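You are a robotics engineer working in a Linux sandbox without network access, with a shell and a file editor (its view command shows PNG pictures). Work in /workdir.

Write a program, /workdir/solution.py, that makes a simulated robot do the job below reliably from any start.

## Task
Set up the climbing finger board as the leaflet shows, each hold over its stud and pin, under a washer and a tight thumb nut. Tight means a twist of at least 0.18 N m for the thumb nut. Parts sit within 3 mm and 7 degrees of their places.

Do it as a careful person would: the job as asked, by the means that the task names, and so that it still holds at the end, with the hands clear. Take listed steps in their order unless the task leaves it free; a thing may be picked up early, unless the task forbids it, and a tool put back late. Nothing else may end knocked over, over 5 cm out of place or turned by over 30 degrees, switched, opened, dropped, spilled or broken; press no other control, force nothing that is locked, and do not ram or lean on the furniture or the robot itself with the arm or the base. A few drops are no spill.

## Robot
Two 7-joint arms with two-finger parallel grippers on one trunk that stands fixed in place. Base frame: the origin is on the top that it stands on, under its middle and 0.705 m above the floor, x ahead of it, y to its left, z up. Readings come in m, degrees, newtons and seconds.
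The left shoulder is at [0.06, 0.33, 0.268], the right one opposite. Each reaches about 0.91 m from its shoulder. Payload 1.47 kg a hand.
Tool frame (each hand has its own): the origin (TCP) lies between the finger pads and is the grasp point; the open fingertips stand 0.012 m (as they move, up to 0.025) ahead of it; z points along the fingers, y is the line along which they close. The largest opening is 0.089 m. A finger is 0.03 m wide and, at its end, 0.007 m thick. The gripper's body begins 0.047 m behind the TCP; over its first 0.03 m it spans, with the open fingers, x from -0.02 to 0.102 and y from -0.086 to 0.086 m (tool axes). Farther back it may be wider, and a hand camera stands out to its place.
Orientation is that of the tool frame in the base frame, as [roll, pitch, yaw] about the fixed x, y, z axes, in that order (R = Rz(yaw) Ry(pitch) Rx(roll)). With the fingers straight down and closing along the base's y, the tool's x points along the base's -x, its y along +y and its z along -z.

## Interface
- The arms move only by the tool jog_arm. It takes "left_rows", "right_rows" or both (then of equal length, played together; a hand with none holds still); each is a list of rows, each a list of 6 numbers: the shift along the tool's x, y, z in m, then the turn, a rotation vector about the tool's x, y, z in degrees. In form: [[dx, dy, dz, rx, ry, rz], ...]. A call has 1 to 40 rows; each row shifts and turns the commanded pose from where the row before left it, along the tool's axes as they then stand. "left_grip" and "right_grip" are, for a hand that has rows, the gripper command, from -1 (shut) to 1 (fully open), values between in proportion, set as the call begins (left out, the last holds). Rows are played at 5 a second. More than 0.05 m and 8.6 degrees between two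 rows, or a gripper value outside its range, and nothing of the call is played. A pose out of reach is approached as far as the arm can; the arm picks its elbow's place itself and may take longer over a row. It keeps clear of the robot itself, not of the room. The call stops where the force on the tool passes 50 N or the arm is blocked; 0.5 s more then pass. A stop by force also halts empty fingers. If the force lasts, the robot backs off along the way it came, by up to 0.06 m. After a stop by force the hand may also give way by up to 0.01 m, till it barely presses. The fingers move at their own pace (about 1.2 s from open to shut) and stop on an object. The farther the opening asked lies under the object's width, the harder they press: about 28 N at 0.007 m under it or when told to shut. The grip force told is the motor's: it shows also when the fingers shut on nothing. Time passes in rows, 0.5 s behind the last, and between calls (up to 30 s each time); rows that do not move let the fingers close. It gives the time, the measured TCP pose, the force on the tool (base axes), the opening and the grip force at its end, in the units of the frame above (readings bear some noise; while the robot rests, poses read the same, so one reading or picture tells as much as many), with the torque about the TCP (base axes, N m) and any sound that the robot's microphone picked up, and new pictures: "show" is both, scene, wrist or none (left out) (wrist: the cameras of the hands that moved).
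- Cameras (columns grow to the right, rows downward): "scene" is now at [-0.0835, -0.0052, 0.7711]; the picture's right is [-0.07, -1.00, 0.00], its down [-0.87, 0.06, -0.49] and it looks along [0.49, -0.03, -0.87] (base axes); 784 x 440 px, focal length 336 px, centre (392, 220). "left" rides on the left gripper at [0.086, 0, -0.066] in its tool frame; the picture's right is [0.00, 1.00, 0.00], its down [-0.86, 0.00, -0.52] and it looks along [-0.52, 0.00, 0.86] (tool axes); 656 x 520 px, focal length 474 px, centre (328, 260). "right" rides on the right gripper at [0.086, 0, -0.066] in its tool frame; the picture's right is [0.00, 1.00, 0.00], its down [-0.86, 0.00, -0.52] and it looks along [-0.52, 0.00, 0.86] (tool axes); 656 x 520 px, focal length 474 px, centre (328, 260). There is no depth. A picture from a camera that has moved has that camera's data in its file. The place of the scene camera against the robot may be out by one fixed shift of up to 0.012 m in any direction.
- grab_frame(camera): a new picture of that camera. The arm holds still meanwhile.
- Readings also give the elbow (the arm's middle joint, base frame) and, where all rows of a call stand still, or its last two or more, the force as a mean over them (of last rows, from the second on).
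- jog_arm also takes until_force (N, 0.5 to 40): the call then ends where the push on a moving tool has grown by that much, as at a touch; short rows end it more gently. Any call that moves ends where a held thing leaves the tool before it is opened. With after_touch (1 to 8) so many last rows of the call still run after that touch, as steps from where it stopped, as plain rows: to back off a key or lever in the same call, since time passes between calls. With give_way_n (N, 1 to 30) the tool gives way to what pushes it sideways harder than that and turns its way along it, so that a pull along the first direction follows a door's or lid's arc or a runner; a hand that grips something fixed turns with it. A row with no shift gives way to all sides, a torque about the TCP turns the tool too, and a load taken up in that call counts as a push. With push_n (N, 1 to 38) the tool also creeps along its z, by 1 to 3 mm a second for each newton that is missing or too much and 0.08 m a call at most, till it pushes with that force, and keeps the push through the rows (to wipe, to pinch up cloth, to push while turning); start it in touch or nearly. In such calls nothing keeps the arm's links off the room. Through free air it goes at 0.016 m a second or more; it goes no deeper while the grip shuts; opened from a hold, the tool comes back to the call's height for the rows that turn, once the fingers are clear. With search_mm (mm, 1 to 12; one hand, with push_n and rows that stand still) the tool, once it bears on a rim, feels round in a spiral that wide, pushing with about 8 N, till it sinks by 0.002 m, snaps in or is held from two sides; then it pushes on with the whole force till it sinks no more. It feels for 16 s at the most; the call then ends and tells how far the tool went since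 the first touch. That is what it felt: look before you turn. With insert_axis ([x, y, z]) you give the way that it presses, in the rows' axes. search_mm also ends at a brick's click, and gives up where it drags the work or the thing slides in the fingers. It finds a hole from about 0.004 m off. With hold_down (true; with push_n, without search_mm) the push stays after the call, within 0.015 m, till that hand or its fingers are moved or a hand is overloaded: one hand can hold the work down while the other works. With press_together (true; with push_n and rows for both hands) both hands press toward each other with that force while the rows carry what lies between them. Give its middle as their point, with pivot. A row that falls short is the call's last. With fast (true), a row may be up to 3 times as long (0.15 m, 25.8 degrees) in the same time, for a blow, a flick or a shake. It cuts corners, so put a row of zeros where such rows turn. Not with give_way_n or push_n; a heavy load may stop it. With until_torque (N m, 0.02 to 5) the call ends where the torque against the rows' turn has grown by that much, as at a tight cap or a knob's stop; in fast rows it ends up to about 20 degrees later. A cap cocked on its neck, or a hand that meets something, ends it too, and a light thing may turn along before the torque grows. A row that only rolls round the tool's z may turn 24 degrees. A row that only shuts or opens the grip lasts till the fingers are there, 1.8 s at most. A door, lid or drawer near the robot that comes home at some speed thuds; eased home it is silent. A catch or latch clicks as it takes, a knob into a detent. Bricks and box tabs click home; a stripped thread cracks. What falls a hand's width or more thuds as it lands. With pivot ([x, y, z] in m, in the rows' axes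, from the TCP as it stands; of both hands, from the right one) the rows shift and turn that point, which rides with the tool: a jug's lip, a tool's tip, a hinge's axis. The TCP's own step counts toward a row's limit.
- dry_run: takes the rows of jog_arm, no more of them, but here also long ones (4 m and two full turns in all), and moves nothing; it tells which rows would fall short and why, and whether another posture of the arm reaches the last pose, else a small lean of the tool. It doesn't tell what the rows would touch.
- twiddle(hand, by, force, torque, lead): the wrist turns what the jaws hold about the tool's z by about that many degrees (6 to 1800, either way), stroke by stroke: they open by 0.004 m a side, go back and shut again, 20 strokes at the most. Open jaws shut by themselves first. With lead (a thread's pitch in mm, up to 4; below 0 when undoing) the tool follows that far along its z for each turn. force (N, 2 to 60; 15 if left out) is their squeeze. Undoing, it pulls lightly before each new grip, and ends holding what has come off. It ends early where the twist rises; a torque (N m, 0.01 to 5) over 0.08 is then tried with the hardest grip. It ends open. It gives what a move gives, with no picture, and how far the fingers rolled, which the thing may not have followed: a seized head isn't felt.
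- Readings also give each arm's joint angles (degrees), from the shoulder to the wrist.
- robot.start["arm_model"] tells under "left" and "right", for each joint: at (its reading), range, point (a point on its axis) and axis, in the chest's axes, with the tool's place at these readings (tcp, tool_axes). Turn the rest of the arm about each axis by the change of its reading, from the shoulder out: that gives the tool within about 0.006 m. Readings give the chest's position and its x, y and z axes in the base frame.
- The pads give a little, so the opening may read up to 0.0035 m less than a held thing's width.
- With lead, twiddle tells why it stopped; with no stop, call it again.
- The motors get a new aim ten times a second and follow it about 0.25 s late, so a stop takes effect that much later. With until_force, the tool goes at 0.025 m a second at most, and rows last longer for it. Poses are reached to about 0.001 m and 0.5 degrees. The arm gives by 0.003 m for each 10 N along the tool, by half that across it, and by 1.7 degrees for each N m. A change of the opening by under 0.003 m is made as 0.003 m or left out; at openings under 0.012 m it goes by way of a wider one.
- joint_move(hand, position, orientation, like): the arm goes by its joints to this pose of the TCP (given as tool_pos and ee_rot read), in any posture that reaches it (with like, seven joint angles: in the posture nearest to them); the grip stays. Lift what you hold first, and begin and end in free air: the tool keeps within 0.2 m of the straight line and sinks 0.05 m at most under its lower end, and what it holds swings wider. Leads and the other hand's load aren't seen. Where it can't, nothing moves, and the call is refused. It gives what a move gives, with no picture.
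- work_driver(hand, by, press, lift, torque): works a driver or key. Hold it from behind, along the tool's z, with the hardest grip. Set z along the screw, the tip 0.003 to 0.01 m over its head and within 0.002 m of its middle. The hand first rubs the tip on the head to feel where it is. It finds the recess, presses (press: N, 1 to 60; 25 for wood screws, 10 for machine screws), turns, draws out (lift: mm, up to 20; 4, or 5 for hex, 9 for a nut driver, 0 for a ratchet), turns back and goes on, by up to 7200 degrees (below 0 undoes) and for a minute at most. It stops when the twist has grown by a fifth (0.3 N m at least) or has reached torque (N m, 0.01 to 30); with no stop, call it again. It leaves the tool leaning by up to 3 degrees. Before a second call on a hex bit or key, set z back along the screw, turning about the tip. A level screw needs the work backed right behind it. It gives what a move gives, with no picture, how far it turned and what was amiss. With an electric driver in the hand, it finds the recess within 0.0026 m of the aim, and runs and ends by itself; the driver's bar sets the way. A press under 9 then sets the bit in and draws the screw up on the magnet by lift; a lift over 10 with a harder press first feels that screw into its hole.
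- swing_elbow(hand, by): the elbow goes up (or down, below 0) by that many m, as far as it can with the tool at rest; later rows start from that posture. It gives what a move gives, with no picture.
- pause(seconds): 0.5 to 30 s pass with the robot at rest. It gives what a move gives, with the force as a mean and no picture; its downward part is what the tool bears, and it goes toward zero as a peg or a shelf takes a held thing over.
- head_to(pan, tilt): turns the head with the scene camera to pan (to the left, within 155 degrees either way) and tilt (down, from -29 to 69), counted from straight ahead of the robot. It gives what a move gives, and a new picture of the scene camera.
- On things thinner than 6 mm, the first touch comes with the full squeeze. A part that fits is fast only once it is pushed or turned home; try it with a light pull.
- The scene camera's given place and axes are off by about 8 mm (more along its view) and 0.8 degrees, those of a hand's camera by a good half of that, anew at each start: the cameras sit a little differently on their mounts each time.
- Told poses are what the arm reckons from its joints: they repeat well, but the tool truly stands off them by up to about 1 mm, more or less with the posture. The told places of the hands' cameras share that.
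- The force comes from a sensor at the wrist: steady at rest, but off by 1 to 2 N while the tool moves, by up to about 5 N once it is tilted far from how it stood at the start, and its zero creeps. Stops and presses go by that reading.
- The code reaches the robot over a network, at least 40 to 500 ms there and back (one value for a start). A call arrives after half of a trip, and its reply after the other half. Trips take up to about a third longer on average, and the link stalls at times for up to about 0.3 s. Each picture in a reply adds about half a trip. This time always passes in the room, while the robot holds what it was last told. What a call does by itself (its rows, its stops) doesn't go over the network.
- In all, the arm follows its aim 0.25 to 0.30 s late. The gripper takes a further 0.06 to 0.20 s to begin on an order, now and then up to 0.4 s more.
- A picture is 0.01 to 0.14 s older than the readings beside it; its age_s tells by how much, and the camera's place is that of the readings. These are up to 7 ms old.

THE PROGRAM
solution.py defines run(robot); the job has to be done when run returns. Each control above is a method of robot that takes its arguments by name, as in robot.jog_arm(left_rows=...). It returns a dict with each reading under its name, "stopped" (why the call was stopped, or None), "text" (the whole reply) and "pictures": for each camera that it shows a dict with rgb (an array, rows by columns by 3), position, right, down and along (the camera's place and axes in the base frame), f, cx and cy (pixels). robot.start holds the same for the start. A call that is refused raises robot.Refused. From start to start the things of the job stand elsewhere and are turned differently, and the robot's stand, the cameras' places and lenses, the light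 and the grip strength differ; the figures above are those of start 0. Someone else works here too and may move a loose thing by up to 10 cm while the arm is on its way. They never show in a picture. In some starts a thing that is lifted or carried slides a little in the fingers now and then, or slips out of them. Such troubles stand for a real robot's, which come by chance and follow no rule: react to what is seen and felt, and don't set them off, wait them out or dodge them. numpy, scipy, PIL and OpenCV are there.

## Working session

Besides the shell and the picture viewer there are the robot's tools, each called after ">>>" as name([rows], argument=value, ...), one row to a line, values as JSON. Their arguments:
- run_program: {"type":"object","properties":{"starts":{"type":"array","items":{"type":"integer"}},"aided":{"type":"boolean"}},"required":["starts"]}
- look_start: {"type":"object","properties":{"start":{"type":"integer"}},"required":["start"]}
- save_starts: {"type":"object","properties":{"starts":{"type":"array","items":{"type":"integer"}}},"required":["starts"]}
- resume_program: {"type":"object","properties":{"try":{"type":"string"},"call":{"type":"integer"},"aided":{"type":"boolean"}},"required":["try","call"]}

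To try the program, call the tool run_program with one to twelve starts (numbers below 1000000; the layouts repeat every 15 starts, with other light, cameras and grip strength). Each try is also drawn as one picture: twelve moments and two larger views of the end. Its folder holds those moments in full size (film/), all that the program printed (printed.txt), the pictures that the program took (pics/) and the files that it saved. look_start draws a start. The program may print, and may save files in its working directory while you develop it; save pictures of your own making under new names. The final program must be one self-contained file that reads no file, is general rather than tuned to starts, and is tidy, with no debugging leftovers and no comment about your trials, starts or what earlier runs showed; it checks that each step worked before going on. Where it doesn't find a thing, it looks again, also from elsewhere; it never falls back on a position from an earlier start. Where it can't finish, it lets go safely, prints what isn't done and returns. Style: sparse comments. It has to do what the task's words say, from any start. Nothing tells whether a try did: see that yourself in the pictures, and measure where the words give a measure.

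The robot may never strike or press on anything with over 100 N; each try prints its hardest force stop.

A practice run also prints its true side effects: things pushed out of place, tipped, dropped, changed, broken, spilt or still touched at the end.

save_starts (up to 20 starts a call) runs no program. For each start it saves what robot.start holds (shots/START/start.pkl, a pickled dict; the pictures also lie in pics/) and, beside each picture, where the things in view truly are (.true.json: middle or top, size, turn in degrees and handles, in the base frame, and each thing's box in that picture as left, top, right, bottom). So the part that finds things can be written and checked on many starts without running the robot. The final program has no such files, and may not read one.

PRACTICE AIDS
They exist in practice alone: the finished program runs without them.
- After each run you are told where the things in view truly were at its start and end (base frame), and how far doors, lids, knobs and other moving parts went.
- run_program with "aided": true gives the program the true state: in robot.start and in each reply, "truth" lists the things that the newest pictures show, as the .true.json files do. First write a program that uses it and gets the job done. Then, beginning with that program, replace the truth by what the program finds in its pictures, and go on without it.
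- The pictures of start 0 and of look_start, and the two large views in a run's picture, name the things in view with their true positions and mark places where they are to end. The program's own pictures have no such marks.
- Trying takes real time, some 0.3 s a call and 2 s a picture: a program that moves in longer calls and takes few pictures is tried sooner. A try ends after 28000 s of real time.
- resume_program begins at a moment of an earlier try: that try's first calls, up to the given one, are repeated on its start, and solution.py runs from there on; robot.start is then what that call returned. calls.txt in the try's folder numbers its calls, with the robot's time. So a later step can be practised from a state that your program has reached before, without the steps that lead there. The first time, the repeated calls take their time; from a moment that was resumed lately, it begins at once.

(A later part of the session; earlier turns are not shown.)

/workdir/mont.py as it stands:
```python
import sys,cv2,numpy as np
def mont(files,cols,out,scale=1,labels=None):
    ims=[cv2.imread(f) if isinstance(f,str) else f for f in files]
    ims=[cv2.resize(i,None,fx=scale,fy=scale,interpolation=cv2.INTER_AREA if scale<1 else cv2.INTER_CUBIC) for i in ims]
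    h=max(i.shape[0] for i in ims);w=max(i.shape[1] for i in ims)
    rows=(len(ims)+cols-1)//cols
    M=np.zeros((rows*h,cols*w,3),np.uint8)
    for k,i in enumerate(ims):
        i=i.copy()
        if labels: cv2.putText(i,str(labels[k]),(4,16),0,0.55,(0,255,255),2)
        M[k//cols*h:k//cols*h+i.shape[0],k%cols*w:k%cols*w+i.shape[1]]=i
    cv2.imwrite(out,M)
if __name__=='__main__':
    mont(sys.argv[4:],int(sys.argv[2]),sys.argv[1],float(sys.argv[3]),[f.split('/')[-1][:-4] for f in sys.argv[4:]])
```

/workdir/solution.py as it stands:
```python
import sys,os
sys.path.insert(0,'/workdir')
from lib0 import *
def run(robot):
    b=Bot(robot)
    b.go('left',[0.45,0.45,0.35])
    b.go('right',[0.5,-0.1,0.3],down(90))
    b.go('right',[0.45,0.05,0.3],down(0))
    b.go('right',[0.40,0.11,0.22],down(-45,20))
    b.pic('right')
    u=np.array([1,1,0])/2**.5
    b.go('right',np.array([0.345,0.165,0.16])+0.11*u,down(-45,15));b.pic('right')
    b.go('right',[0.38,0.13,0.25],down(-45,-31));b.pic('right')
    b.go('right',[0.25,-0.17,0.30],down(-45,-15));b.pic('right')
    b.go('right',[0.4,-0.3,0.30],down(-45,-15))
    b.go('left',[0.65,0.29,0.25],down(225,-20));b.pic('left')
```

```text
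truly, at the start (base frame, m): red climbing hold middle [0.279, -0.082, 0.02], turned 113.0 degrees; thick washer middle [0.683, 0.148, 0.018], turned 45.0 degrees; blue climbing hold middle [0.281, -0.265, 0.02], turned -63.0 degrees; thick washer middle [0.724, 0.19, 0.018], turned 45.0 degrees; yellow climbing hold middle [0.166, -0.187, 0.02], turned 45.0 degrees; thick washer middle [0.765, 0.231, 0.018], turned 45.0 degrees; green climbing hold middle [0.389, -0.211, 0.02], turned -170.0 degrees; thick washer middle [0.806, 0.272, 0.018], turned 45.0 degrees; dark finger rung middle [0.062, -0.186, 0.017], turned 66.0 degrees; pale finger rung middle [0.145, -0.069, 0.016], turned -125.0 degrees; climbing peg middle [0.574, 0.518, 0.012], turned 47.0 degrees; climbing peg middle [0.593, 0.398, 0.044], turned 30.0 degrees; climbing peg middle [0.589, 0.313, 0.044], turned 112.0 degrees; thumb nut middle [0.822, 0.214, 0.013], turned 68.0 degrees; thumb nut middle [0.488, 0.331, 0.017], turned 17.0 degrees; thumb nut middle [0.719, 0.419, 0.013], turned 62.0 degrees
truly, at the end (base frame, m): red climbing hold middle [0.279, -0.082, 0.02], turned 113.0 degrees; thick washer middle [0.683, 0.148, 0.018], turned 45.0 degrees; blue climbing hold middle [0.281, -0.265, 0.02], turned -63.0 degrees; thick washer middle [0.724, 0.19, 0.018], turned 45.0 degrees; yellow climbing hold middle [0.166, -0.187, 0.02], turned 45.0 degrees; thick washer middle [0.765, 0.231, 0.018], turned 45.0 degrees; green climbing hold middle [0.389, -0.211, 0.02], turned -170.0 degrees; thick washer middle [0.806, 0.272, 0.018], turned 45.0 degrees; dark finger rung middle [0.062, -0.186, 0.017], turned 66.0 degrees; pale finger rung middle [0.145, -0.069, 0.016], turned -125.0 degrees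; climbing peg middle [0.574, 0.518, 0.012], turned 47.0 degrees; climbing peg middle [0.593, 0.398, 0.044], turned 30.0 degrees; climbing peg middle [0.589, 0.313, 0.044], turned 112.0 degrees; thumb nut middle [0.822, 0.214, 0.013], turned 68.0 degrees; thumb nut middle [0.488, 0.331, 0.017], turned 17.0 degrees; thumb nut middle [0.719, 0.419, 0.013], turned 62.0 degrees
go left [0.45 0.45 0.35] err [0.9 0.3 0. ] [0.0999 0.1001 0.0999] None [55.9, -29.6, -56.0, 109.7, -24.1, 88.2, -175.5] [0.0289, 0.453, 0.537] 1.7
go right [ 0.5 -0.1  0.3] err [ 0.9 -0.5 -0.6] [ 0.1    -0.2     0.0002] None [137.5, -13.0, -102.9, 100.5, -13.1, 77.1, -52.7] [0.151, -0.3439, 0.5509] 4.7
go right [0.45 0.05 0.3 ] err [-0.4  0.2  1.3] [0.1997 0.2003 0.1997] None [170.2, -27.2, -109.9, 87.9, -25.7, 82.7, 61.6] [0.2161, -0.3069, 0.5198] 7.8
go right [0.4  0.11 0.22] err [-0.4 -0.1  0.1] [-0.2655 -0.4002  0.0928] None [169.9, -33.8, -111.9, 99.3, -12.1, 64.2, 103.4] [0.245, -0.3129, 0.501] 9.9
go right [0.4228 0.2428 0.16  ] err [-13.5817 -84.7817  38.    ] [ 0.1    -3.5     0.0031] None [175.2, -67.8, -89.7, 86.7, -53.0, 80.3, 126.3] [0.3352, -0.3, 0.3789] 11.2
go right [0.38 0.13 0.25] err [ 28.7  27.1 -50.8] [ -0.1993 -49.0001   0.0169] None [175.4, -65.8, -91.2, 86.7, -51.1, 79.6, 125.7] [0.3312, -0.299, 0.387] 12.3
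go right [ 0.25 -0.17  0.3 ] err [-0.6  0.  -1.5] [ 0.5     0.2    -0.0009] None [119.4, -64.9, -34.9, 139.4, -42.0, 110.7, 139.5] [0.2079, -0.53, 0.4309] 15.0
go right [ 0.4 -0.3  0.3] err [-0.8 -0.2  0.7] [-0.2516 -0.1003  0.1931] None [108.7, -79.6, -44.1, 130.9, -64.0, 121.1, 111.6] [0.1852, -0.585, 0.3581] 17.7
go left [0.65 0.29 0.25] err [-0.3  0.2  0.4] [-0.3657  0.1003 -0.0936] None [150.4, -52.0, -120.3, 54.8, -25.3, 101.7, -117.5] [0.2972, 0.4118, 0.4279] 19.7

start 8: the program ran to its end; ended at 24 s after 14 calls; force stops 0; side effects: none; picture: runs/004_start8/film.png
truly, at the start (base frame, m): red climbing hold middle [0.253, -0.106, 0.02], turned 53.0 degrees; thick washer middle [0.683, 0.148, 0.018], turned 45.0 degrees; blue climbing hold middle [0.228, -0.236, 0.02], turned -56.0 degrees; thick washer middle [0.724, 0.19, 0.018], turned 45.0 degrees; yellow climbing hold middle [0.166, -0.187, 0.02], turned 45.0 degrees; thick washer middle [0.765, 0.231, 0.018], turned 45.0 degrees; green climbing hold middle [0.377, -0.212, 0.02], turned -150.0 degrees; thick washer middle [0.806, 0.272, 0.018], turned 45.0 degrees; pale finger rung middle [0.081, -0.136, 0.016], turned 171.0 degrees; climbing peg middle [0.753, 0.432, 0.012], turned -44.0 degrees; climbing peg middle [0.652, 0.335, 0.044], turned 17.0 degrees; climbing peg middle [0.599, 0.155, 0.034], turned -60.0 degrees; thumb nut middle [0.615, 0.492, 0.017], turned -116.0 degrees; thumb nut middle [0.71, 0.097, 0.01], turned -33.0 degrees; thumb nut middle [0.625, 0.291, 0.017], turned -75.0 degrees; thumb nut middle [0.581, 0.444, 0.017], turned 7.0 degrees
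truly, at the end (base frame, m): red climbing hold middle [0.253, -0.106, 0.02], turned 53.0 degrees; thick washer middle [0.683, 0.148, 0.018], turned 45.0 degrees; blue climbing hold middle [0.228, -0.236, 0.02], turned -56.0 degrees; thick washer middle [0.724, 0.19, 0.018], turned 45.0 degrees; yellow climbing hold middle [0.166, -0.187, 0.02], turned 45.0 degrees; thick washer middle [0.765, 0.231, 0.018], turned 45.0 degrees; green climbing hold middle [0.377, -0.212, 0.02], turned -150.0 degrees; thick washer middle [0.806, 0.272, 0.018], turned 45.0 degrees; dark finger rung middle [0.175, -0.069, 0.019], turned 45.0 degrees; pale finger rung middle [0.081, -0.136, 0.016], turned 171.0 degrees; climbing peg middle [0.753, 0.432, 0.012], turned -44.0 degrees; climbing peg middle [0.652, 0.335, 0.044], turned 17.0 degrees; climbing peg middle [0.599, 0.155, 0.034], turned -60.0 degrees; thumb nut middle [0.71, 0.097, 0.01], turned -33.0 degrees; thumb nut middle [0.625, 0.291, 0.017], turned -75.0 degrees; thumb nut middle [0.581, 0.444, 0.017], turned 7.0 degrees
go left [0.45 0.45 0.35] err [-0.3  0.3  0.4] [0.1999 0.1002 0.0998] None [60.1, -33.1, -57.4, 109.4, -27.2, 90.0, -172.6] [0.0299, 0.4702, 0.5291] 2.1
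go right [ 0.5 -0.1  0.3] err [-0.6  0.6  0.2] [ 0.3003 -0.2997  0.1008] None [136.2, -14.7, -100.3, 100.3, -14.9, 77.8, -51.0] [0.1562, -0.3511, 0.5488] 5.5
go right [0.45 0.05 0.3 ] err [0.3 0.  0.6] [ 0.3002  0.1997 -0.1005] None [170.3, -26.7, -110.6, 88.1, -25.1, 82.2, 60.9] [0.214, -0.306, 0.521] 8.9
go right [0.4  0.11 0.22] err [ 0.8 -0.7 -0.1] [0.1684 0.0002 0.1879] None [169.8, -33.4, -112.0, 99.5, -12.3, 63.8, 103.5] [0.2439, -0.3132, 0.502] 11.2
go right [0.4228 0.2428 0.16  ] err [-13.3817 -85.3817  37.8   ] [ 0.0857 -3.2     0.2875] None [175.3, -64.2, -92.9, 87.2, -49.2, 77.9, 124.9] [0.328, -0.3, 0.3931] 12.9
go right [0.38 0.13 0.25] err [ 29.3  27.2 -51.5] [  0.0706 -49.0998   0.2478] None [175.2, -65.2, -91.8, 87.1, -50.6, 78.7, 125.5] [0.3301, -0.3, 0.3889] 14.4
go right [ 0.25 -0.17  0.3 ] err [-1.  -0.2  0.3] [ 0.4     0.6    -0.0021] None [119.3, -64.2, -34.7, 139.1, -41.8, 110.9, 139.3] [0.206, -0.529, 0.4339] 17.6
go right [ 0.4 -0.3  0.3] err [ 0.3  1.  -0.7] [-0.5743 -0.1995 -0.0977] None [108.6, -79.0, -44.6, 130.8, -63.9, 120.6, 111.1] [0.1838, -0.5841, 0.36] 20.7
go left [0.65 0.29 0.25] err [ 0.5 -1.3 -1.4] [-0.3  0.  -0. ] None [150.5, -51.8, -120.8, 55.2, -25.0, 101.1, -117.7] [0.297, 0.4119, 0.4283] 23.1

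start 9: the program ran to its end; ended at 23 s after 14 calls; force stops 0; side effects: fb leaflet is still touched; picture: runs/004_start9/film.png
truly, at the start (base frame, m): red climbing hold middle [0.231, -0.107, 0.02], turned -141.0 degrees; blue climbing hold middle [0.272, -0.298, 0.02], turned 118.0 degrees; yellow climbing hold middle [0.166, -0.187, 0.02], turned 45.0 degrees; green climbing hold middle [0.307, -0.194, 0.02], turned 62.0 degrees; dark finger rung middle [0.131, -0.136, 0.019], turned -136.0 degrees; pale finger rung middle [0.092, -0.071, 0.016], turned 45.0 degrees; climbing peg middle [0.568, 0.388, 0.044], turned -76.0 degrees; climbing peg middle [0.463, 0.284, 0.035], turned 0.0 degrees; climbing peg middle [0.632, 0.3, 0.044], turned -107.0 degrees; thumb nut middle [0.771, 0.367, 0.013], turned 119.0 degrees; thumb nut middle [0.516, 0.346, 0.017], turned 166.0 degrees; thumb nut middle [0.619, 0.436, 0.017], turned 57.0 degrees; thumb nut middle [0.704, 0.325, 0.017], turned 104.0 degrees; coffee dripper middle [0.616, 0.767, 0.159], turned -55.0 degrees; coffee carafe middle [0.618, 0.764, 0.058], turned -55.0 degrees; finger board leaflet middle [0.239, 0.27, 0.133], turned 45.0 degrees
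truly, at the end (base frame, m): red climbing hold middle [0.232, -0.108, 0.02], turned -141.0 degrees; thick washer middle [0.684, 0.148, 0.018], turned 45.0 degrees; blue climbing hold middle [0.272, -0.299, 0.02], turned 118.0 degrees; thick washer middle [0.725, 0.189, 0.018], turned 45.0 degrees; yellow climbing hold middle [0.167, -0.188, 0.02], turned 45.0 degrees; thick washer middle [0.766, 0.23, 0.018], turned 45.0 degrees; green climbing hold middle [0.308, -0.195, 0.02], turned 62.0 degrees; thick washer middle [0.807, 0.271, 0.018], turned 45.0 degrees; dark finger rung middle [0.132, -0.137, 0.019], turned -136.0 degrees; pale finger rung middle [0.093, -0.071, 0.016], turned 45.0 degrees; climbing peg middle [0.568, 0.388, 0.044], turned -76.0 degrees; climbing peg middle [0.464, 0.284, 0.035], turned -2.0 degrees; climbing peg middle [0.633, 0.299, 0.044], turned -107.0 degrees; thumb nut middle [0.771, 0.367, 0.013], turned 119.0 degrees; thumb nut middle [0.517, 0.346, 0.017], turned 166.0 degrees; thumb nut middle [0.62, 0.435, 0.017], turned 57.0 degrees
go left [0.45 0.45 0.35] err [ 0.7 -0.2  0.2] [-0.1     0.1     0.0001] None [19.0, -16.0, -30.6, 110.8, -8.2, 83.2, 170.4] [0.034, 0.367, 0.5619] 2.1
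go right [ 0.5 -0.1  0.3] err [ 0.3 -0.7 -0.7] [ 0.3005 -0.1992  0.3005] None [135.8, -15.1, -99.9, 100.4, -15.3, 77.7, -50.7] [0.1571, -0.352, 0.5481] 5.2
go right [0.45 0.05 0.3 ] err [-0.8  0.   1.1] [ 0.   0.3 -0. ] None [170.3, -26.9, -110.2, 88.0, -25.6, 82.7, 61.3] [0.215, -0.3059, 0.5209] 8.3
go right [0.4  0.11 0.22] err [ 0.1  0.4 -0.2] [ 0.1974 -0.0007 -0.2819] None [169.8, -33.7, -111.7, 99.6, -12.6, 63.7, 103.4] [0.2439, -0.3139, 0.5009] 10.4
go right [0.4228 0.2428 0.16  ] err [-14.5817 -84.9817  38.7   ] [ 0.114  -3.3005 -0.2817] None [175.2, -65.4, -91.7, 87.2, -50.6, 78.7, 125.1] [0.3311, -0.3, 0.3889] 12.0
go right [0.38 0.13 0.25] err [ 27.7  27.8 -51.3] [  0.2217 -49.3004  -0.2215] None [175.2, -65.3, -91.7, 87.2, -50.5, 78.7, 125.1] [0.3298, -0.3001, 0.389] 13.1
go right [ 0.25 -0.17  0.3 ] err [-1.   0.1  1.4] [0.2221 0.1008 0.2894] None [119.7, -64.7, -34.9, 138.8, -41.7, 111.2, 139.8] [0.208, -0.5292, 0.432] 15.9
go right [ 0.4 -0.3  0.3] err [-0.7  1.8  1.2] [-0.4738  0.4004 -0.0948] None [109.4, -79.4, -44.1, 130.8, -64.2, 121.6, 111.7] [0.188, -0.5831, 0.3591] 18.6
go left [0.65 0.29 0.25] err [-61.9  50.6  35.1] [-1.8042 -5.5585 12.4321] stopped in row 6 (left hand): the arm was blocked (upper arm on something outside); the commanded pose is now the measured one [-136.5, -58.8, 83.1, 74.7, 61.8, 117.9, 176.1] [0.2752, 0.197, 0.4251] 22.6

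start 10: the program ran to its end; ended at 27 s after 14 calls; force stops 0; side effects: none; picture: runs/004_start10/film.png
truly, at the start (base frame, m): red climbing hold middle [0.231, -0.04, 0.02], turned -55.0 degrees; thick washer middle [0.694, 0.14, 0.018], turned 45.0 degrees; blue climbing hold middle [0.035, -0.171, 0.017], turned 149.0 degrees; thick washer middle [0.735, 0.182, 0.018], turned 45.0 degrees; yellow climbing hold middle [0.166, -0.187, 0.02], turned 45.0 degrees; thick washer middle [0.776, 0.223, 0.018], turned 45.0 degrees; green climbing hold middle [0.373, -0.2, 0.02], turned -152.0 degrees; thick washer middle [0.817, 0.264, 0.018], turned 45.0 degrees; pale finger rung middle [0.182, -0.278, 0.016], turned -128.0 degrees; climbing peg middle [0.634, 0.387, 0.044], turned -85.0 degrees; climbing peg middle [0.573, 0.389, 0.044], turned 41.0 degrees; climbing peg middle [0.766, 0.355, 0.044], turned 144.0 degrees; thumb nut middle [0.637, 0.471, 0.017], turned 25.0 degrees; thumb nut middle [0.612, 0.257, 0.017], turned 153.0 degrees; thumb nut middle [0.502, 0.304, 0.017], turned 69.0 degrees; thumb nut middle [0.701, 0.287, 0.017], turned 12.0 degrees
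truly, at the end (base frame, m): red climbing hold middle [0.231, -0.04, 0.02], turned -55.0 degrees; thick washer middle [0.694, 0.14, 0.018], turned 45.0 degrees; blue climbing hold middle [0.035, -0.171, 0.017], turned 149.0 degrees; thick washer middle [0.735, 0.182, 0.018], turned 45.0 degrees; yellow climbing hold middle [0.166, -0.187, 0.02], turned 45.0 degrees; thick washer middle [0.776, 0.223, 0.018], turned 45.0 degrees; green climbing hold middle [0.373, -0.2, 0.02], turned -152.0 degrees; thick washer middle [0.817, 0.264, 0.018], turned 45.0 degrees; dark finger rung middle [0.27, -0.249, 0.019], turned -30.0 degrees; pale finger rung middle [0.182, -0.278, 0.016], turned -128.0 degrees; climbing peg middle [0.634, 0.387, 0.044], turned -85.0 degrees; climbing peg middle [0.573, 0.389, 0.044], turned 41.0 degrees; climbing peg middle [0.766, 0.355, 0.044], turned 144.0 degrees; thumb nut middle [0.637, 0.471, 0.017], turned 25.0 degrees; thumb nut middle [0.612, 0.257, 0.017], turned 153.0 degrees; thumb nut middle [0.502, 0.304, 0.017], turned 69.0 degrees
go left [0.45 0.45 0.35] err [ 0.2 -0.7  0.3] [0. 0. 0.] None [75.6, -48.8, -58.9, 107.7, -40.9, 99.8, -160.2] [0.0528, 0.537, 0.4811] 2.4
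go right [ 0.5 -0.1  0.3] err [0.1 0.2 0. ] [ 0.  -0.1  0. ] None [137.0, -12.7, -102.4, 100.7, -12.9, 76.9, -52.8] [0.1499, -0.3441, 0.551] 6.5
go right [0.45 0.05 0.3 ] err [ 0.  -0.7 -0.2] [0.1    0.0002 0.2   ] None [170.9, -26.4, -111.5, 88.0, -24.6, 82.4, 60.8] [0.214, -0.3049, 0.5221] 9.9
go right [0.4  0.11 0.22] err [0.  0.4 0.2] [ 0.1     0.1    -0.0001] None [170.5, -33.0, -112.6, 99.4, -11.7, 63.8, 103.2] [0.2419, -0.3108, 0.5027] 13.1
go right [0.4228 0.2428 0.16  ] err [-14.4817 -84.9817  39.5   ] [ 0.1714 -3.2002 -0.0903] None [175.3, -62.7, -94.1, 87.3, -47.6, 77.0, 124.0] [0.325, -0.2991, 0.3989] 15.0
go right [0.38 0.13 0.25] err [ 27.9  26.6 -49.9] [  0.0121 -48.5     -0.1023] None [175.4, -63.7, -92.8, 87.2, -49.4, 78.5, 125.0] [0.327, -0.2989, 0.3959] 16.8
go right [ 0.25 -0.17  0.3 ] err [-0.7  0.  -0.6] [0.5481 0.101  0.1926] None [117.7, -63.8, -34.4, 139.5, -41.3, 109.5, 138.5] [0.1991, -0.532, 0.436] 20.2
go right [ 0.4 -0.3  0.3] err [-0.7 -0.3 -0.5] [-0.4    -0.1    -0.0003] None [107.3, -78.3, -44.6, 131.2, -63.4, 119.5, 110.6] [0.1782, -0.5859, 0.3642] 22.8
go left [0.65 0.29 0.25] err [-0.3  1.5  0.8] [-0.2316  0.0005 -0.1879] None [148.2, -55.1, -112.7, 54.7, -31.4, 103.3, -114.9] [0.3001, 0.4218, 0.4189] 25.9

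start 11: the program ran to its end; ended at 21 s after 14 calls; force stops 0; side effects: none; picture: runs/004_start11/film.png
truly, at the start (base frame, m): red climbing hold middle [0.235, -0.106, 0.02], turned 103.0 degrees; thick washer middle [0.683, 0.148, 0.018], turned 45.0 degrees; blue climbing hold middle [0.268, -0.311, 0.02], turned 97.0 degrees; thick washer middle [0.724, 0.19, 0.018], turned 45.0 degrees; yellow climbing hold middle [0.166, -0.187, 0.02], turned 45.0 degrees; thick washer middle [0.765, 0.231, 0.018], turned 45.0 degrees; green climbing hold middle [0.357, -0.228, 0.02], turned 5.0 degrees; thick washer middle [0.806, 0.272, 0.018], turned 45.0 degrees; dark finger rung middle [0.126, -0.045, 0.019], turned 146.0 degrees; pale finger rung middle [0.074, -0.143, 0.016], turned -109.0 degrees; climbing peg middle [0.578, 0.455, 0.044], turned -28.0 degrees; climbing peg middle [0.632, 0.365, 0.044], turned -104.0 degrees; climbing peg middle [0.505, 0.281, 0.044], turned 4.0 degrees; thumb nut middle [0.682, 0.302, 0.017], turned 93.0 degrees; thumb nut middle [0.631, 0.156, 0.017], turned 128.0 degrees; thumb nut middle [0.711, 0.364, 0.017], turned -18.0 degrees
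truly, at the end (base frame, m): red climbing hold middle [0.235, -0.106, 0.02], turned 103.0 degrees; thick washer middle [0.683, 0.148, 0.018], turned 45.0 degrees; blue climbing hold middle [0.268, -0.311, 0.02], turned 97.0 degrees; thick washer middle [0.724, 0.19, 0.018], turned 45.0 degrees; yellow climbing hold middle [0.166, -0.187, 0.02], turned 45.0 degrees; thick washer middle [0.765, 0.231, 0.018], turned 45.0 degrees; green climbing hold middle [0.357, -0.228, 0.02], turned 5.0 degrees; thick washer middle [0.806, 0.272, 0.018], turned 45.0 degrees; dark finger rung middle [0.126, -0.045, 0.019], turned 146.0 degrees; pale finger rung middle [0.074, -0.143, 0.016], turned -109.0 degrees; climbing peg middle [0.578, 0.455, 0.044], turned -28.0 degrees; climbing peg middle [0.632, 0.365, 0.044], turned -104.0 degrees; climbing peg middle [0.505, 0.281, 0.044], turned 4.0 degrees; thumb nut middle [0.682, 0.302, 0.017], turned 93.0 degrees; thumb nut middle [0.631, 0.156, 0.017], turned 128.0 degrees; thumb nut middle [0.711, 0.364, 0.017], turned -18.0 degrees
go left [0.45 0.45 0.35] err [0.5 0.  0.6] [ 0.2    -0.1     0.0002] None [67.4, -39.6, -59.2, 108.6, -33.1, 93.7, -167.3] [0.038, 0.501, 0.511] 1.5
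go right [ 0.5 -0.1  0.3] err [-0.1 -0.7 -0.1] [-0.0002 -0.2    -0.1   ] None [73.8, 5.0, -48.3, 101.0, 3.7, 75.8, -65.3] [0.1141, -0.2829, 0.557] 4.6
go right [0.45 0.05 0.3 ] err [ 0.3  0.8 -0.1] [-0.0003  0.1     0.4   ] None [88.4, 20.1, -53.9, 88.2, 16.3, 80.0, 33.8] [0.106, -0.2009, 0.533] 7.7
go right [0.4  0.11 0.22] err [-1.  -0.2  0.8] [-0.1 -0.   0. ] None [88.4, 25.0, -53.0, 97.2, 41.3, 75.0, 68.7] [0.1059, -0.1789, 0.52] 9.8
go right [0.4228 0.2428 0.16  ] err [ 0.0183  0.4183 -0.3   ] [-0.2261 -0.2998 -0.097 ] None [75.1, 51.6, -41.2, 62.5, 47.6, 78.8, 79.6] [0.1592, -0.093, 0.4191] 11.7
go right [0.38 0.13 0.25] err [-0.4 -0.5  0. ] [0.3417 0.2022 0.4271] None [114.1, 44.8, -70.3, 84.3, 10.7, 80.1, 93.1] [0.0149, -0.1101, 0.463] 13.9
go right [ 0.25 -0.17  0.3 ] err [ 1.6 -1.1  0.7] [ 0.2035 -0.0003 -0.3864] None [164.0, 71.0, -140.4, 142.2, 26.2, 91.4, 50.8] [-0.1842, -0.2252, 0.402] 16.5
go right [ 0.4 -0.3  0.3] err [-0.3 -0.4  0.2] [-0.5    -0.2    -0.0009] None [135.8, 49.6, -138.6, 137.7, 22.8, 71.8, 29.1] [-0.057, -0.167, 0.488] 18.5
go left [0.65 0.29 0.25] err [ 0.2 -1.  -0.6] [ 0.0341 -0.1    -0.094 ] None [149.8, -51.9, -119.6, 55.8, -25.6, 101.0, -117.2] [0.2959, 0.4152, 0.4281] 20.8

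start 12: the program ran to its end; ended at 26 s after 14 calls; force stops 0; side effects: fb leaflet is still touched; picture: runs/004_start12/film.png
truly, at the start (base frame, m): red climbing hold middle [0.253, -0.106, 0.02], turned 53.0 degrees; blue climbing hold middle [0.427, -0.171, 0.017], turned -122.0 degrees; yellow climbing hold middle [0.166, -0.187, 0.02], turned 45.0 degrees; green climbing hold middle [0.336, -0.237, 0.02], turned -74.0 degrees; dark finger rung middle [0.085, -0.13, 0.019], turned 98.0 degrees; pale finger rung middle [0.223, -0.327, 0.016], turned 126.0 degrees; climbing peg middle [0.605, 0.483, 0.044], turned -110.0 degrees; climbing peg middle [0.636, 0.358, 0.044], turned -107.0 degrees; climbing peg middle [0.759, 0.308, 0.044], turned -107.0 degrees; thumb nut middle [0.61, 0.247, 0.017], turned 115.0 degrees; thumb nut middle [0.677, 0.284, 0.017], turned -152.0 degrees; thumb nut middle [0.741, 0.128, 0.01], turned -1.0 degrees; thumb nut middle [0.518, 0.267, 0.017], turned 42.0 degrees; coffee dripper middle [0.616, 0.767, 0.159], turned -55.0 degrees; coffee carafe middle [0.618, 0.764, 0.058], turned -55.0 degrees; coffee pad middle [0.654, 0.654, 0.018], turned 135.0 degrees
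truly, at the end (base frame, m): red climbing hold middle [0.254, -0.107, 0.02], turned 53.0 degrees; thick washer middle [0.684, 0.148, 0.018], turned 45.0 degrees; blue climbing hold middle [0.427, -0.171, 0.017], turned -121.0 degrees; thick washer middle [0.725, 0.189, 0.018], turned 45.0 degrees; yellow climbing hold middle [0.167, -0.188, 0.02], turned 45.0 degrees; thick washer middle [0.766, 0.23, 0.018], turned 45.0 degrees; green climbing hold middle [0.337, -0.238, 0.02], turned -74.0 degrees; thick washer middle [0.807, 0.271, 0.018], turned 45.0 degrees; dark finger rung middle [0.086, -0.13, 0.019], turned 98.0 degrees; pale finger rung middle [0.223, -0.328, 0.016], turned 126.0 degrees; climbing peg middle [0.605, 0.482, 0.044], turned -110.0 degrees; climbing peg middle [0.637, 0.357, 0.044], turned -107.0 degrees; climbing peg middle [0.76, 0.308, 0.044], turned -107.0 degrees; thumb nut middle [0.611, 0.246, 0.017], turned 115.0 degrees; thumb nut middle [0.677, 0.283, 0.017], turned -152.0 degrees; thumb nut middle [0.742, 0.127, 0.01], turned -1.0 degrees
go left [0.45 0.45 0.35] err [-0.6  0.   0. ] [-0.1999 -0.0997 -0.1003] None [35.4, -20.1, -43.1, 110.9, -13.9, 84.2, 175.6] [0.0279, 0.3969, 0.556] 2.0
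go right [ 0.5 -0.1  0.3] err [-1.   0.6 -0.2] [-0.1     0.0001 -0.1   ] None [136.1, -12.7, -101.4, 101.0, -12.8, 76.7, -52.7] [0.1489, -0.345, 0.5518] 5.4
go right [0.45 0.05 0.3 ] err [ 1.  -0.8 -0.4] [-0.2    -0.2    -0.0003] None [171.5, -26.8, -111.9, 87.4, -24.8, 83.0, 60.6] [0.2149, -0.3038, 0.5209] 8.6
go right [0.4  0.11 0.22] err [0.4 1.3 0.7] [ 0.0343 -0.1     0.0939] None [170.5, -33.3, -112.6, 99.2, -11.8, 63.9, 103.3] [0.2429, -0.3108, 0.502] 10.9
go right [0.4228 0.2428 0.16  ] err [-13.9817 -84.4817  38.8   ] [ 0.2999 -3.2     0.0084] None [175.3, -65.3, -91.7, 87.0, -50.7, 78.7, 125.4] [0.3301, -0.2988, 0.3893] 12.9
go right [0.38 0.13 0.25] err [ 28.6  28.2 -51.2] [  0.1876 -49.1999   0.0859] None [175.3, -66.0, -91.1, 87.0, -51.4, 79.2, 125.7] [0.3309, -0.2999, 0.3859] 14.5
go right [ 0.25 -0.17  0.3 ] err [-0.9  0.7  0.3] [0.3738 0.4003 0.0951] None [120.0, -64.6, -35.0, 138.9, -42.0, 111.1, 139.9] [0.209, -0.528, 0.4332] 17.6
go right [ 0.4 -0.3  0.3] err [ 0.2  0.5 -0.6] [-0.0259 -0.      0.0966] None [109.0, -80.1, -44.2, 131.1, -64.5, 121.2, 111.5] [0.187, -0.585, 0.3559] 20.8
go left [0.65 0.29 0.25] err [-62.5  53.7  32.5] [-1.9596 -5.8619 12.7297] stopped in row 6 (left hand): the arm was blocked (upper arm on something outside); the commanded pose is now the measured one [-135.8, -57.0, 85.2, 75.8, 59.5, 115.7, 176.0] [0.2709, 0.198, 0.431] 24.9
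```

```bash
cd /workdir; cat > ld.py <<'E'
import pickle,glob,cv2,numpy as np
def L(run,i):
    return pickle.load(open(glob.glob(f'/workdir/runs/{run}/p{i:02d}_*.pkl')[0],'rb'))
def bgr(p): return np.ascontiguousarray(p['rgb'][:,:,::-1])
E
python3 -c "
from ld import *
from mont import mont
mont([bgr(L(f'004_start{s}',0))[150:330,20:260][::-1,::-1] for s in range(1,13)],4,'v/a.png',1.6,list(range(1,13)))
mont([bgr(L(f'004_start{s}',3)) for s in (1,3,7,10)]+[bgr(L(f'004_start{s}',4)) for s in (2,4,7,8,3)],3,'v/b.png',1)
"

```

```text
(no output)
```

View /workdir/v/a.png

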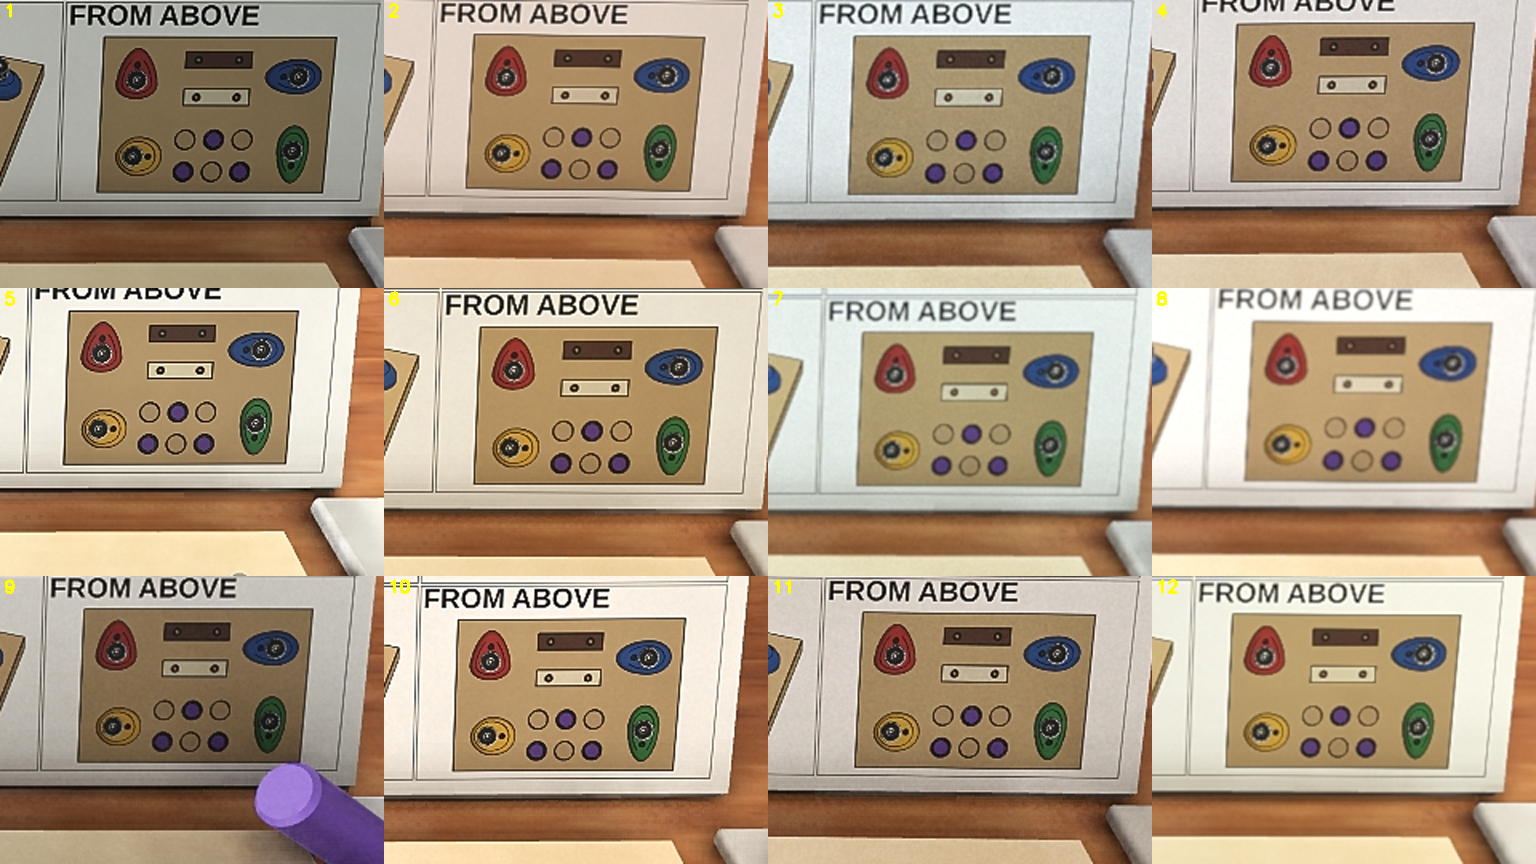

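View /workdir/v/b.png

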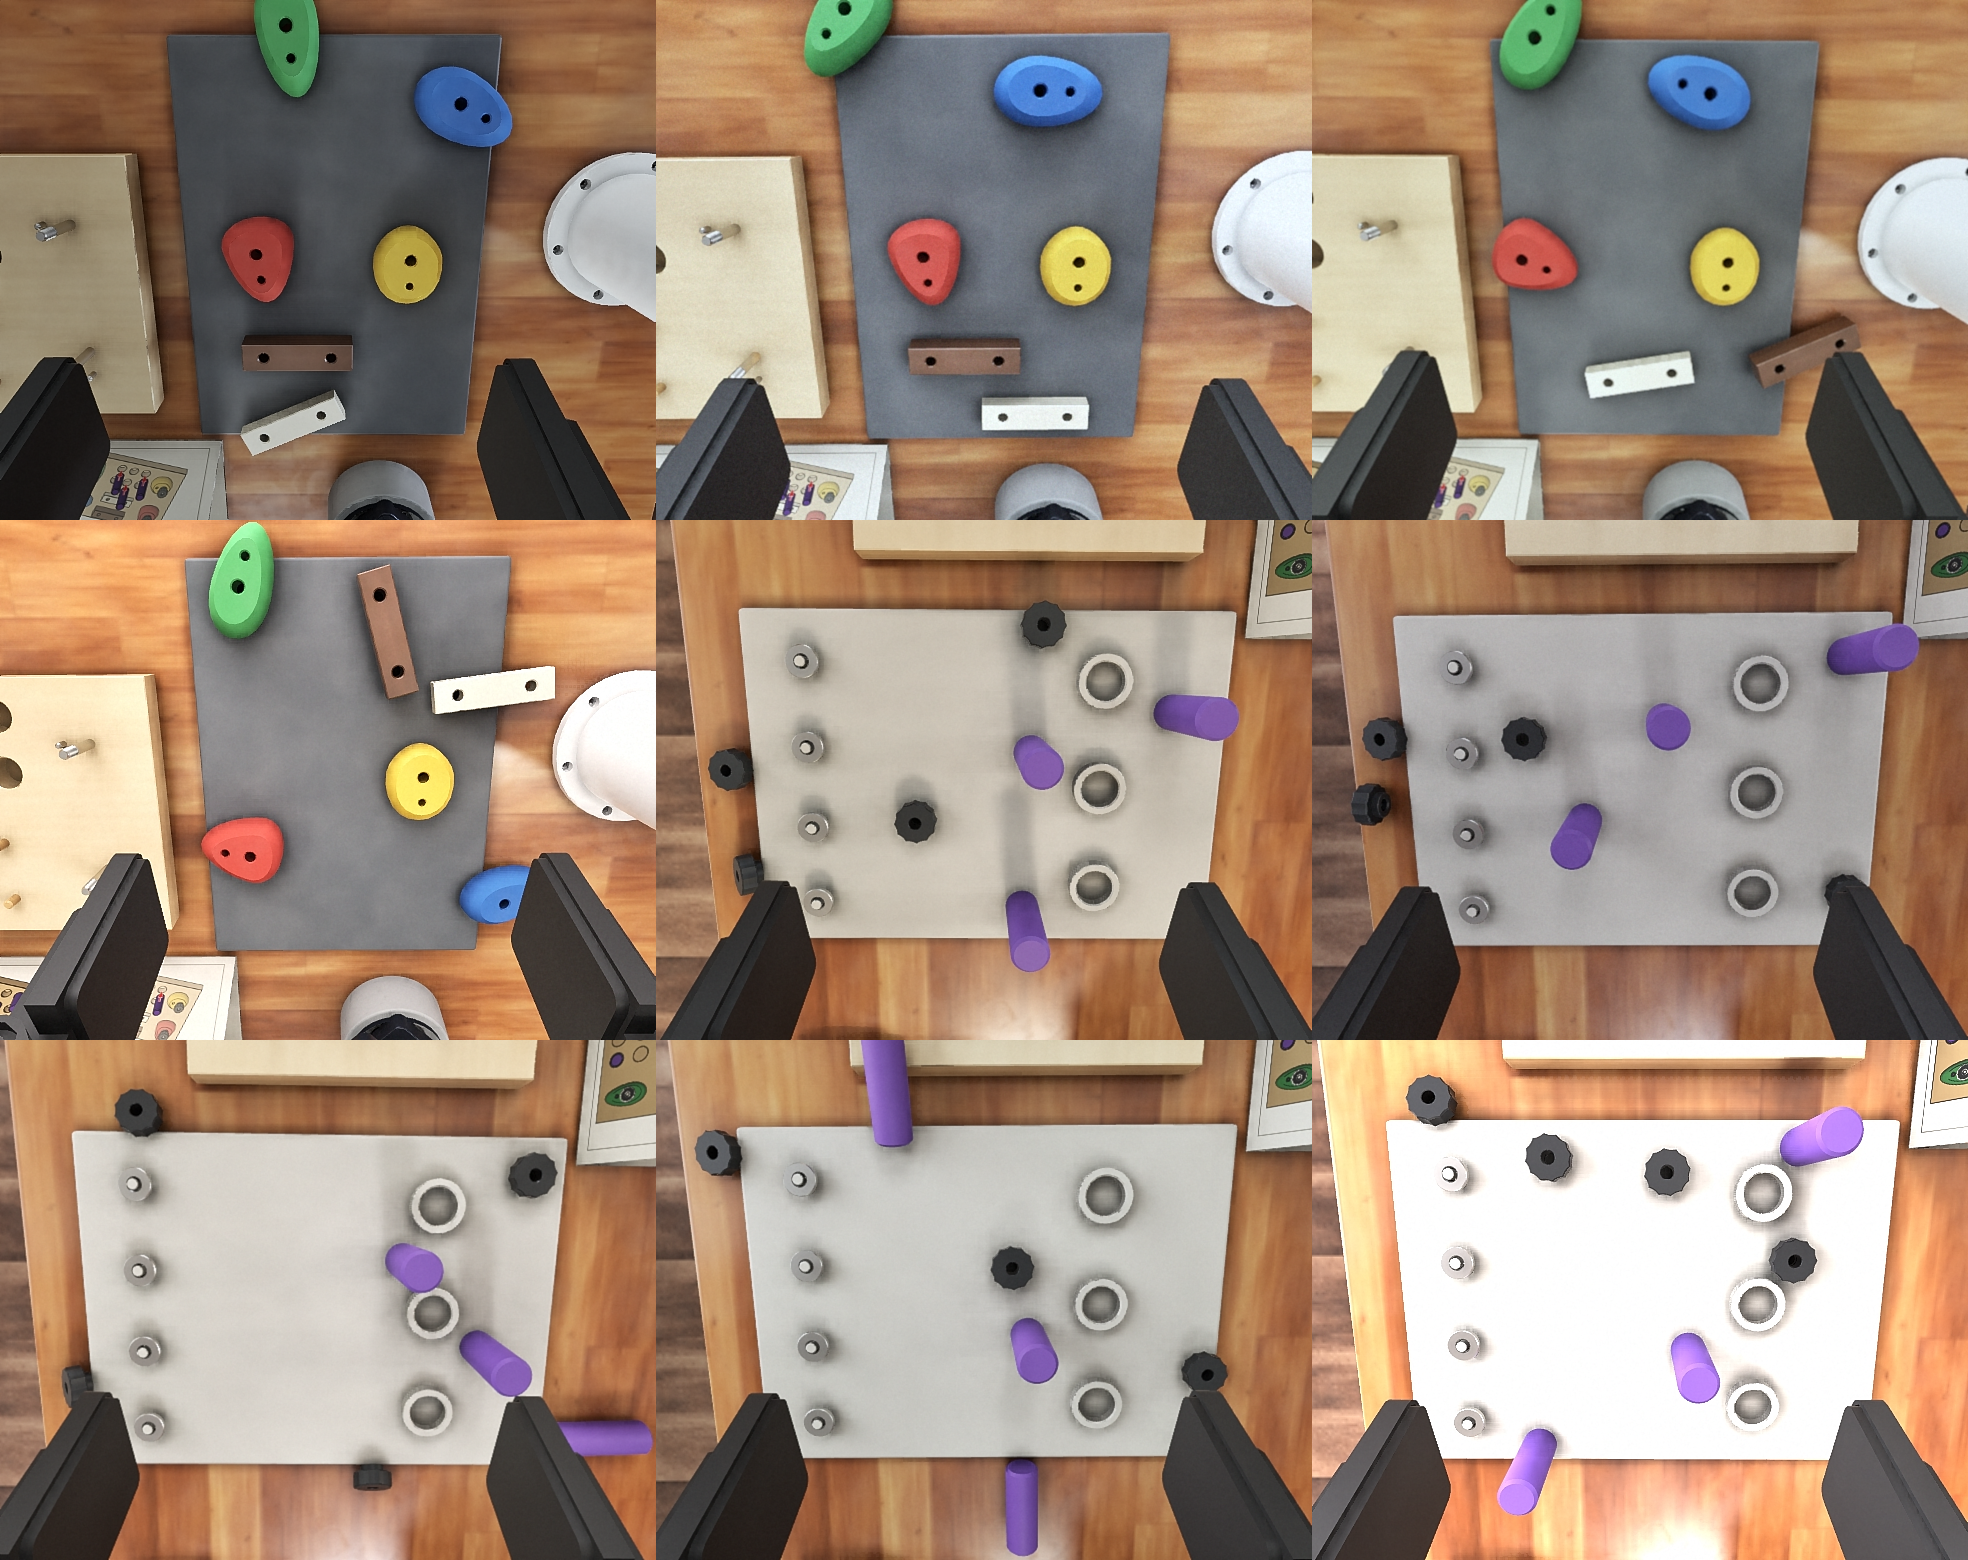

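```bash
cd /workdir; ls -l --time-style=full-iso runs/004_start{1,2,3,4,12}/film.png runs/004_start1/solution.py; grep -h -A22 '"finger board' <(python3 -m json.tool shots/13/pics/000_scene.true.json) | tr -d ' \n' ; echo
cat > kin0.py <<'E'
import numpy as np,pickle
from scipy.spatial.transform import Rotation as Rot
np.set_printoptions(precision=4,suppress=True,linewidth=160)
def zero(m):
    ax=np.array(m['axis']);pt=np.array(m['point'])+[0,0,.268];q=np.radians(m['at'])
    R=np.eye(3);t=np.zeros(3);A=[];P=[]
    for i in range(7):
        A.append(R@ax[i]);P.append(R@pt[i]+t)
        Ri=Rot.from_rotvec(-q[i]*ax[i]).as_matrix()
        t=R@(pt[i]-Ri@pt[i])+t;R=R@Ri
    return np.array(A),np.array(P),R@(np.array(m['tcp'])+[0,0,.268])+t,R@np.array(m['tool_axes']).T
if __name__=='__main__':
    for s in (0,5):
        d=pickle.load(open(f'shots/{s}/start.pkl','rb'))
        for h in ('left','right'):
            A,P,t,R=zero(d['arm_model'][h]);print(s,h);print(np.c_[A,P].round(3));print(t,R.round(2).tolist())
    for s in range(15):
        d=pickle.load(open(f'shots/{s}/start.pkl','rb'));print(s,d['left_joint angles'],d['right_joint angles'])
E
python3 kin0.py
```

```text
-rw-r--r-- 1 agent agent 1280279 1970-01-01 00:00:00.000000000 +0000 runs/004_start1/film.png
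-rw-r--r-- 1 agent agent     632 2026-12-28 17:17:05.012717543 +0000 runs/004_start1/solution.py
-rw-r--r-- 1 agent agent 1327030 1970-01-01 00:00:00.000000000 +0000 runs/004_start12/film.png
-rw-r--r-- 1 agent agent 1340401 1970-01-01 00:00:00.000000000 +0000 runs/004_start2/film.png
-rw-r--r-- 1 agent agent 1300573 1970-01-01 00:00:00.000000000 +0000 runs/004_start3/film.png
-rw-r--r-- 1 agent agent 1337278 1970-01-01 00:00:00.000000000 +0000 runs/004_start4/film.png
"name":"fingerboardleaflet","centre":[0.239,0.27,0.133],"size":[0.42,0.193,0.265],"yaw":45.0,"tilt":0,"foot_top_z":[0.0,0.265],"box":[253,207,334,277]--"name":"fingerboard","centre":[0.416,0.093,0.033],"size":[0.32,0.22,0.066],"yaw":45.0,"tilt":0,"foot_top_z":[0.0,0.066],"box":[283,253,347,303]
0 left
[[ 0.     0.    -1.     0.06   0.33   0.268]
 [ 0.     1.     0.     0.06   0.33   0.268]
 [ 0.    -0.    -1.     0.06   0.33   0.561]
 [ 0.     1.     0.     0.112  0.33   0.561]
 [ 0.    -0.    -1.     0.035  0.33   0.903]
 [ 0.     1.     0.     0.035  0.33   0.903]
 [ 0.    -0.    -1.    -0.041  0.33   1.001]]
[-0.0413  0.33    1.1503] [[-1.0, -0.0, -0.0], [0.0, -1.0, 0.0], [-0.0, 0.0, 1.0]]
0 right
[[ 0.     0.     1.     0.06  -0.33   0.268]
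 [ 0.     1.     0.     0.06  -0.33   0.268]
 [ 0.     0.     1.     0.06  -0.33   0.561]
 [ 0.     1.     0.     0.113 -0.33   0.561]
 [ 0.    -0.     1.     0.035 -0.33   0.904]
 [ 0.     1.     0.     0.035 -0.33   0.904]
 [ 0.    -0.     1.    -0.041 -0.33   1.001]]
[-0.0408 -0.33    1.1504] [[-1.0, 0.0, 0.0], [-0.0, -1.0, -0.0], [0.0, -0.0, 1.0]]
5 left
[[ 0.     0.    -1.     0.06   0.33   0.268]
 [-0.     1.     0.     0.06   0.33   0.268]
 [-0.    -0.    -1.     0.06   0.33   0.561]
 [-0.     1.    -0.     0.113  0.33   0.561]
 [ 0.    -0.    -1.     0.035  0.33   0.904]
 [ 0.     1.    -0.     0.035  0.33   0.904]
 [-0.    -0.    -1.    -0.041  0.33   1.001]]
[-0.041   0.33    1.1504] [[-1.0, 0.0, 0.0], [-0.0, -1.0, 0.0], [0.0, 0.0, 1.0]]
5 right
[[ 0.     0.     1.     0.06  -0.33   0.268]
 [ 0.     1.     0.     0.06  -0.33   0.268]
 [ 0.    -0.     1.     0.06  -0.33   0.561]
 [ 0.     1.    -0.     0.113 -0.33   0.561]
 [-0.     0.     1.     0.035 -0.33   0.903]
 [ 0.     1.    -0.     0.035 -0.33   0.903]
 [-0.    -0.     1.    -0.041 -0.33   1.   ]]
[-0.0412 -0.3299  1.1503] [[-1.0, -0.0, -0.0], [0.0, -1.0, -0.0], [-0.0, -0.0, 1.0]]
0 [77.5, -44.7, -41.6, 120.9, -27.9, 95.0, -137.3] [104.5, -35.8, -89.9, 111.4, -37.8, 72.8, -152.4]
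1 [75.4, -45.5, -42.3, 125.8, -28.7, 91.1, -137.7] [105.1, -42.4, -86.9, 110.7, -43.8, 76.8, -148.5]
2 [86.6, -50.0, -52.2, 131.7, -37.4, 85.6, -129.6] [103.7, -36.6, -84.3, 105.0, -36.9, 81.2, -152.6]
3 [42.3, -32.7, -22.9, 128.8, -12.2, 82.1, -155.5] [-38.1, 38.7, 55.1, 81.0, -31.9, 76.7, -161.8]
4 [89.4, -40.4, -56.9, 131.0, -33.9, 76.6, -131.1] [104.2, -39.4, -85.2, 107.8, -40.1, 79.3, -150.6]
5 [7.1, -25.1, -48.1, 111.5, -18.5, 86.1, 143.1] [-36.2, 38.4, 49.9, 85.1, -30.2, 70.6, -162.3]
6 [40.8, -24.8, -19.1, 124.2, -8.1, 79.4, -155.2] [-38.2, 38.7, 55.1, 80.9, -31.8, 76.6, -161.8]
7 [40.8, -30.8, -21.3, 127.9, -10.9, 81.3, -156.0] [104.6, -36.2, -89.8, 111.4, -38.2, 73.0, -152.2]
8 [53.3, -31.3, -18.9, 127.7, -9.8, 82.3, -141.7] [105.1, -42.4, -86.9, 110.7, -43.8, 76.8, -148.4]
9 [8.8, -27.6, -53.6, 123.3, -22.8, 75.2, 144.7] [105.4, -42.8, -81.0, 103.3, -42.2, 86.2, -149.0]
10 [86.7, -44.0, -65.4, 120.6, -39.5, 83.2, -145.3] [103.8, -36.7, -84.4, 105.4, -37.2, 80.9, -152.6]
11 [66.4, -38.9, -51.5, 129.8, -30.0, 78.7, -151.4] [71.0, -41.2, -55.3, 128.0, -33.4, 80.4, -149.9]
12 [73.8, -20.5, -108.3, 102.4, -20.6, 72.1, 151.1] [104.0, -38.1, -85.0, 106.9, -38.7, 79.8, -151.5]
13 [58.3, -40.2, -32.3, 124.0, -20.1, 91.4, -148.0] [104.5, -35.7, -89.9, 111.5, -37.8, 72.8, -152.4]
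14 [79.1, -43.8, -44.7, 124.7, -29.1, 89.6, -136.2] [105.1, -42.4, -86.9, 110.7, -43.8, 76.8, -148.4]
```

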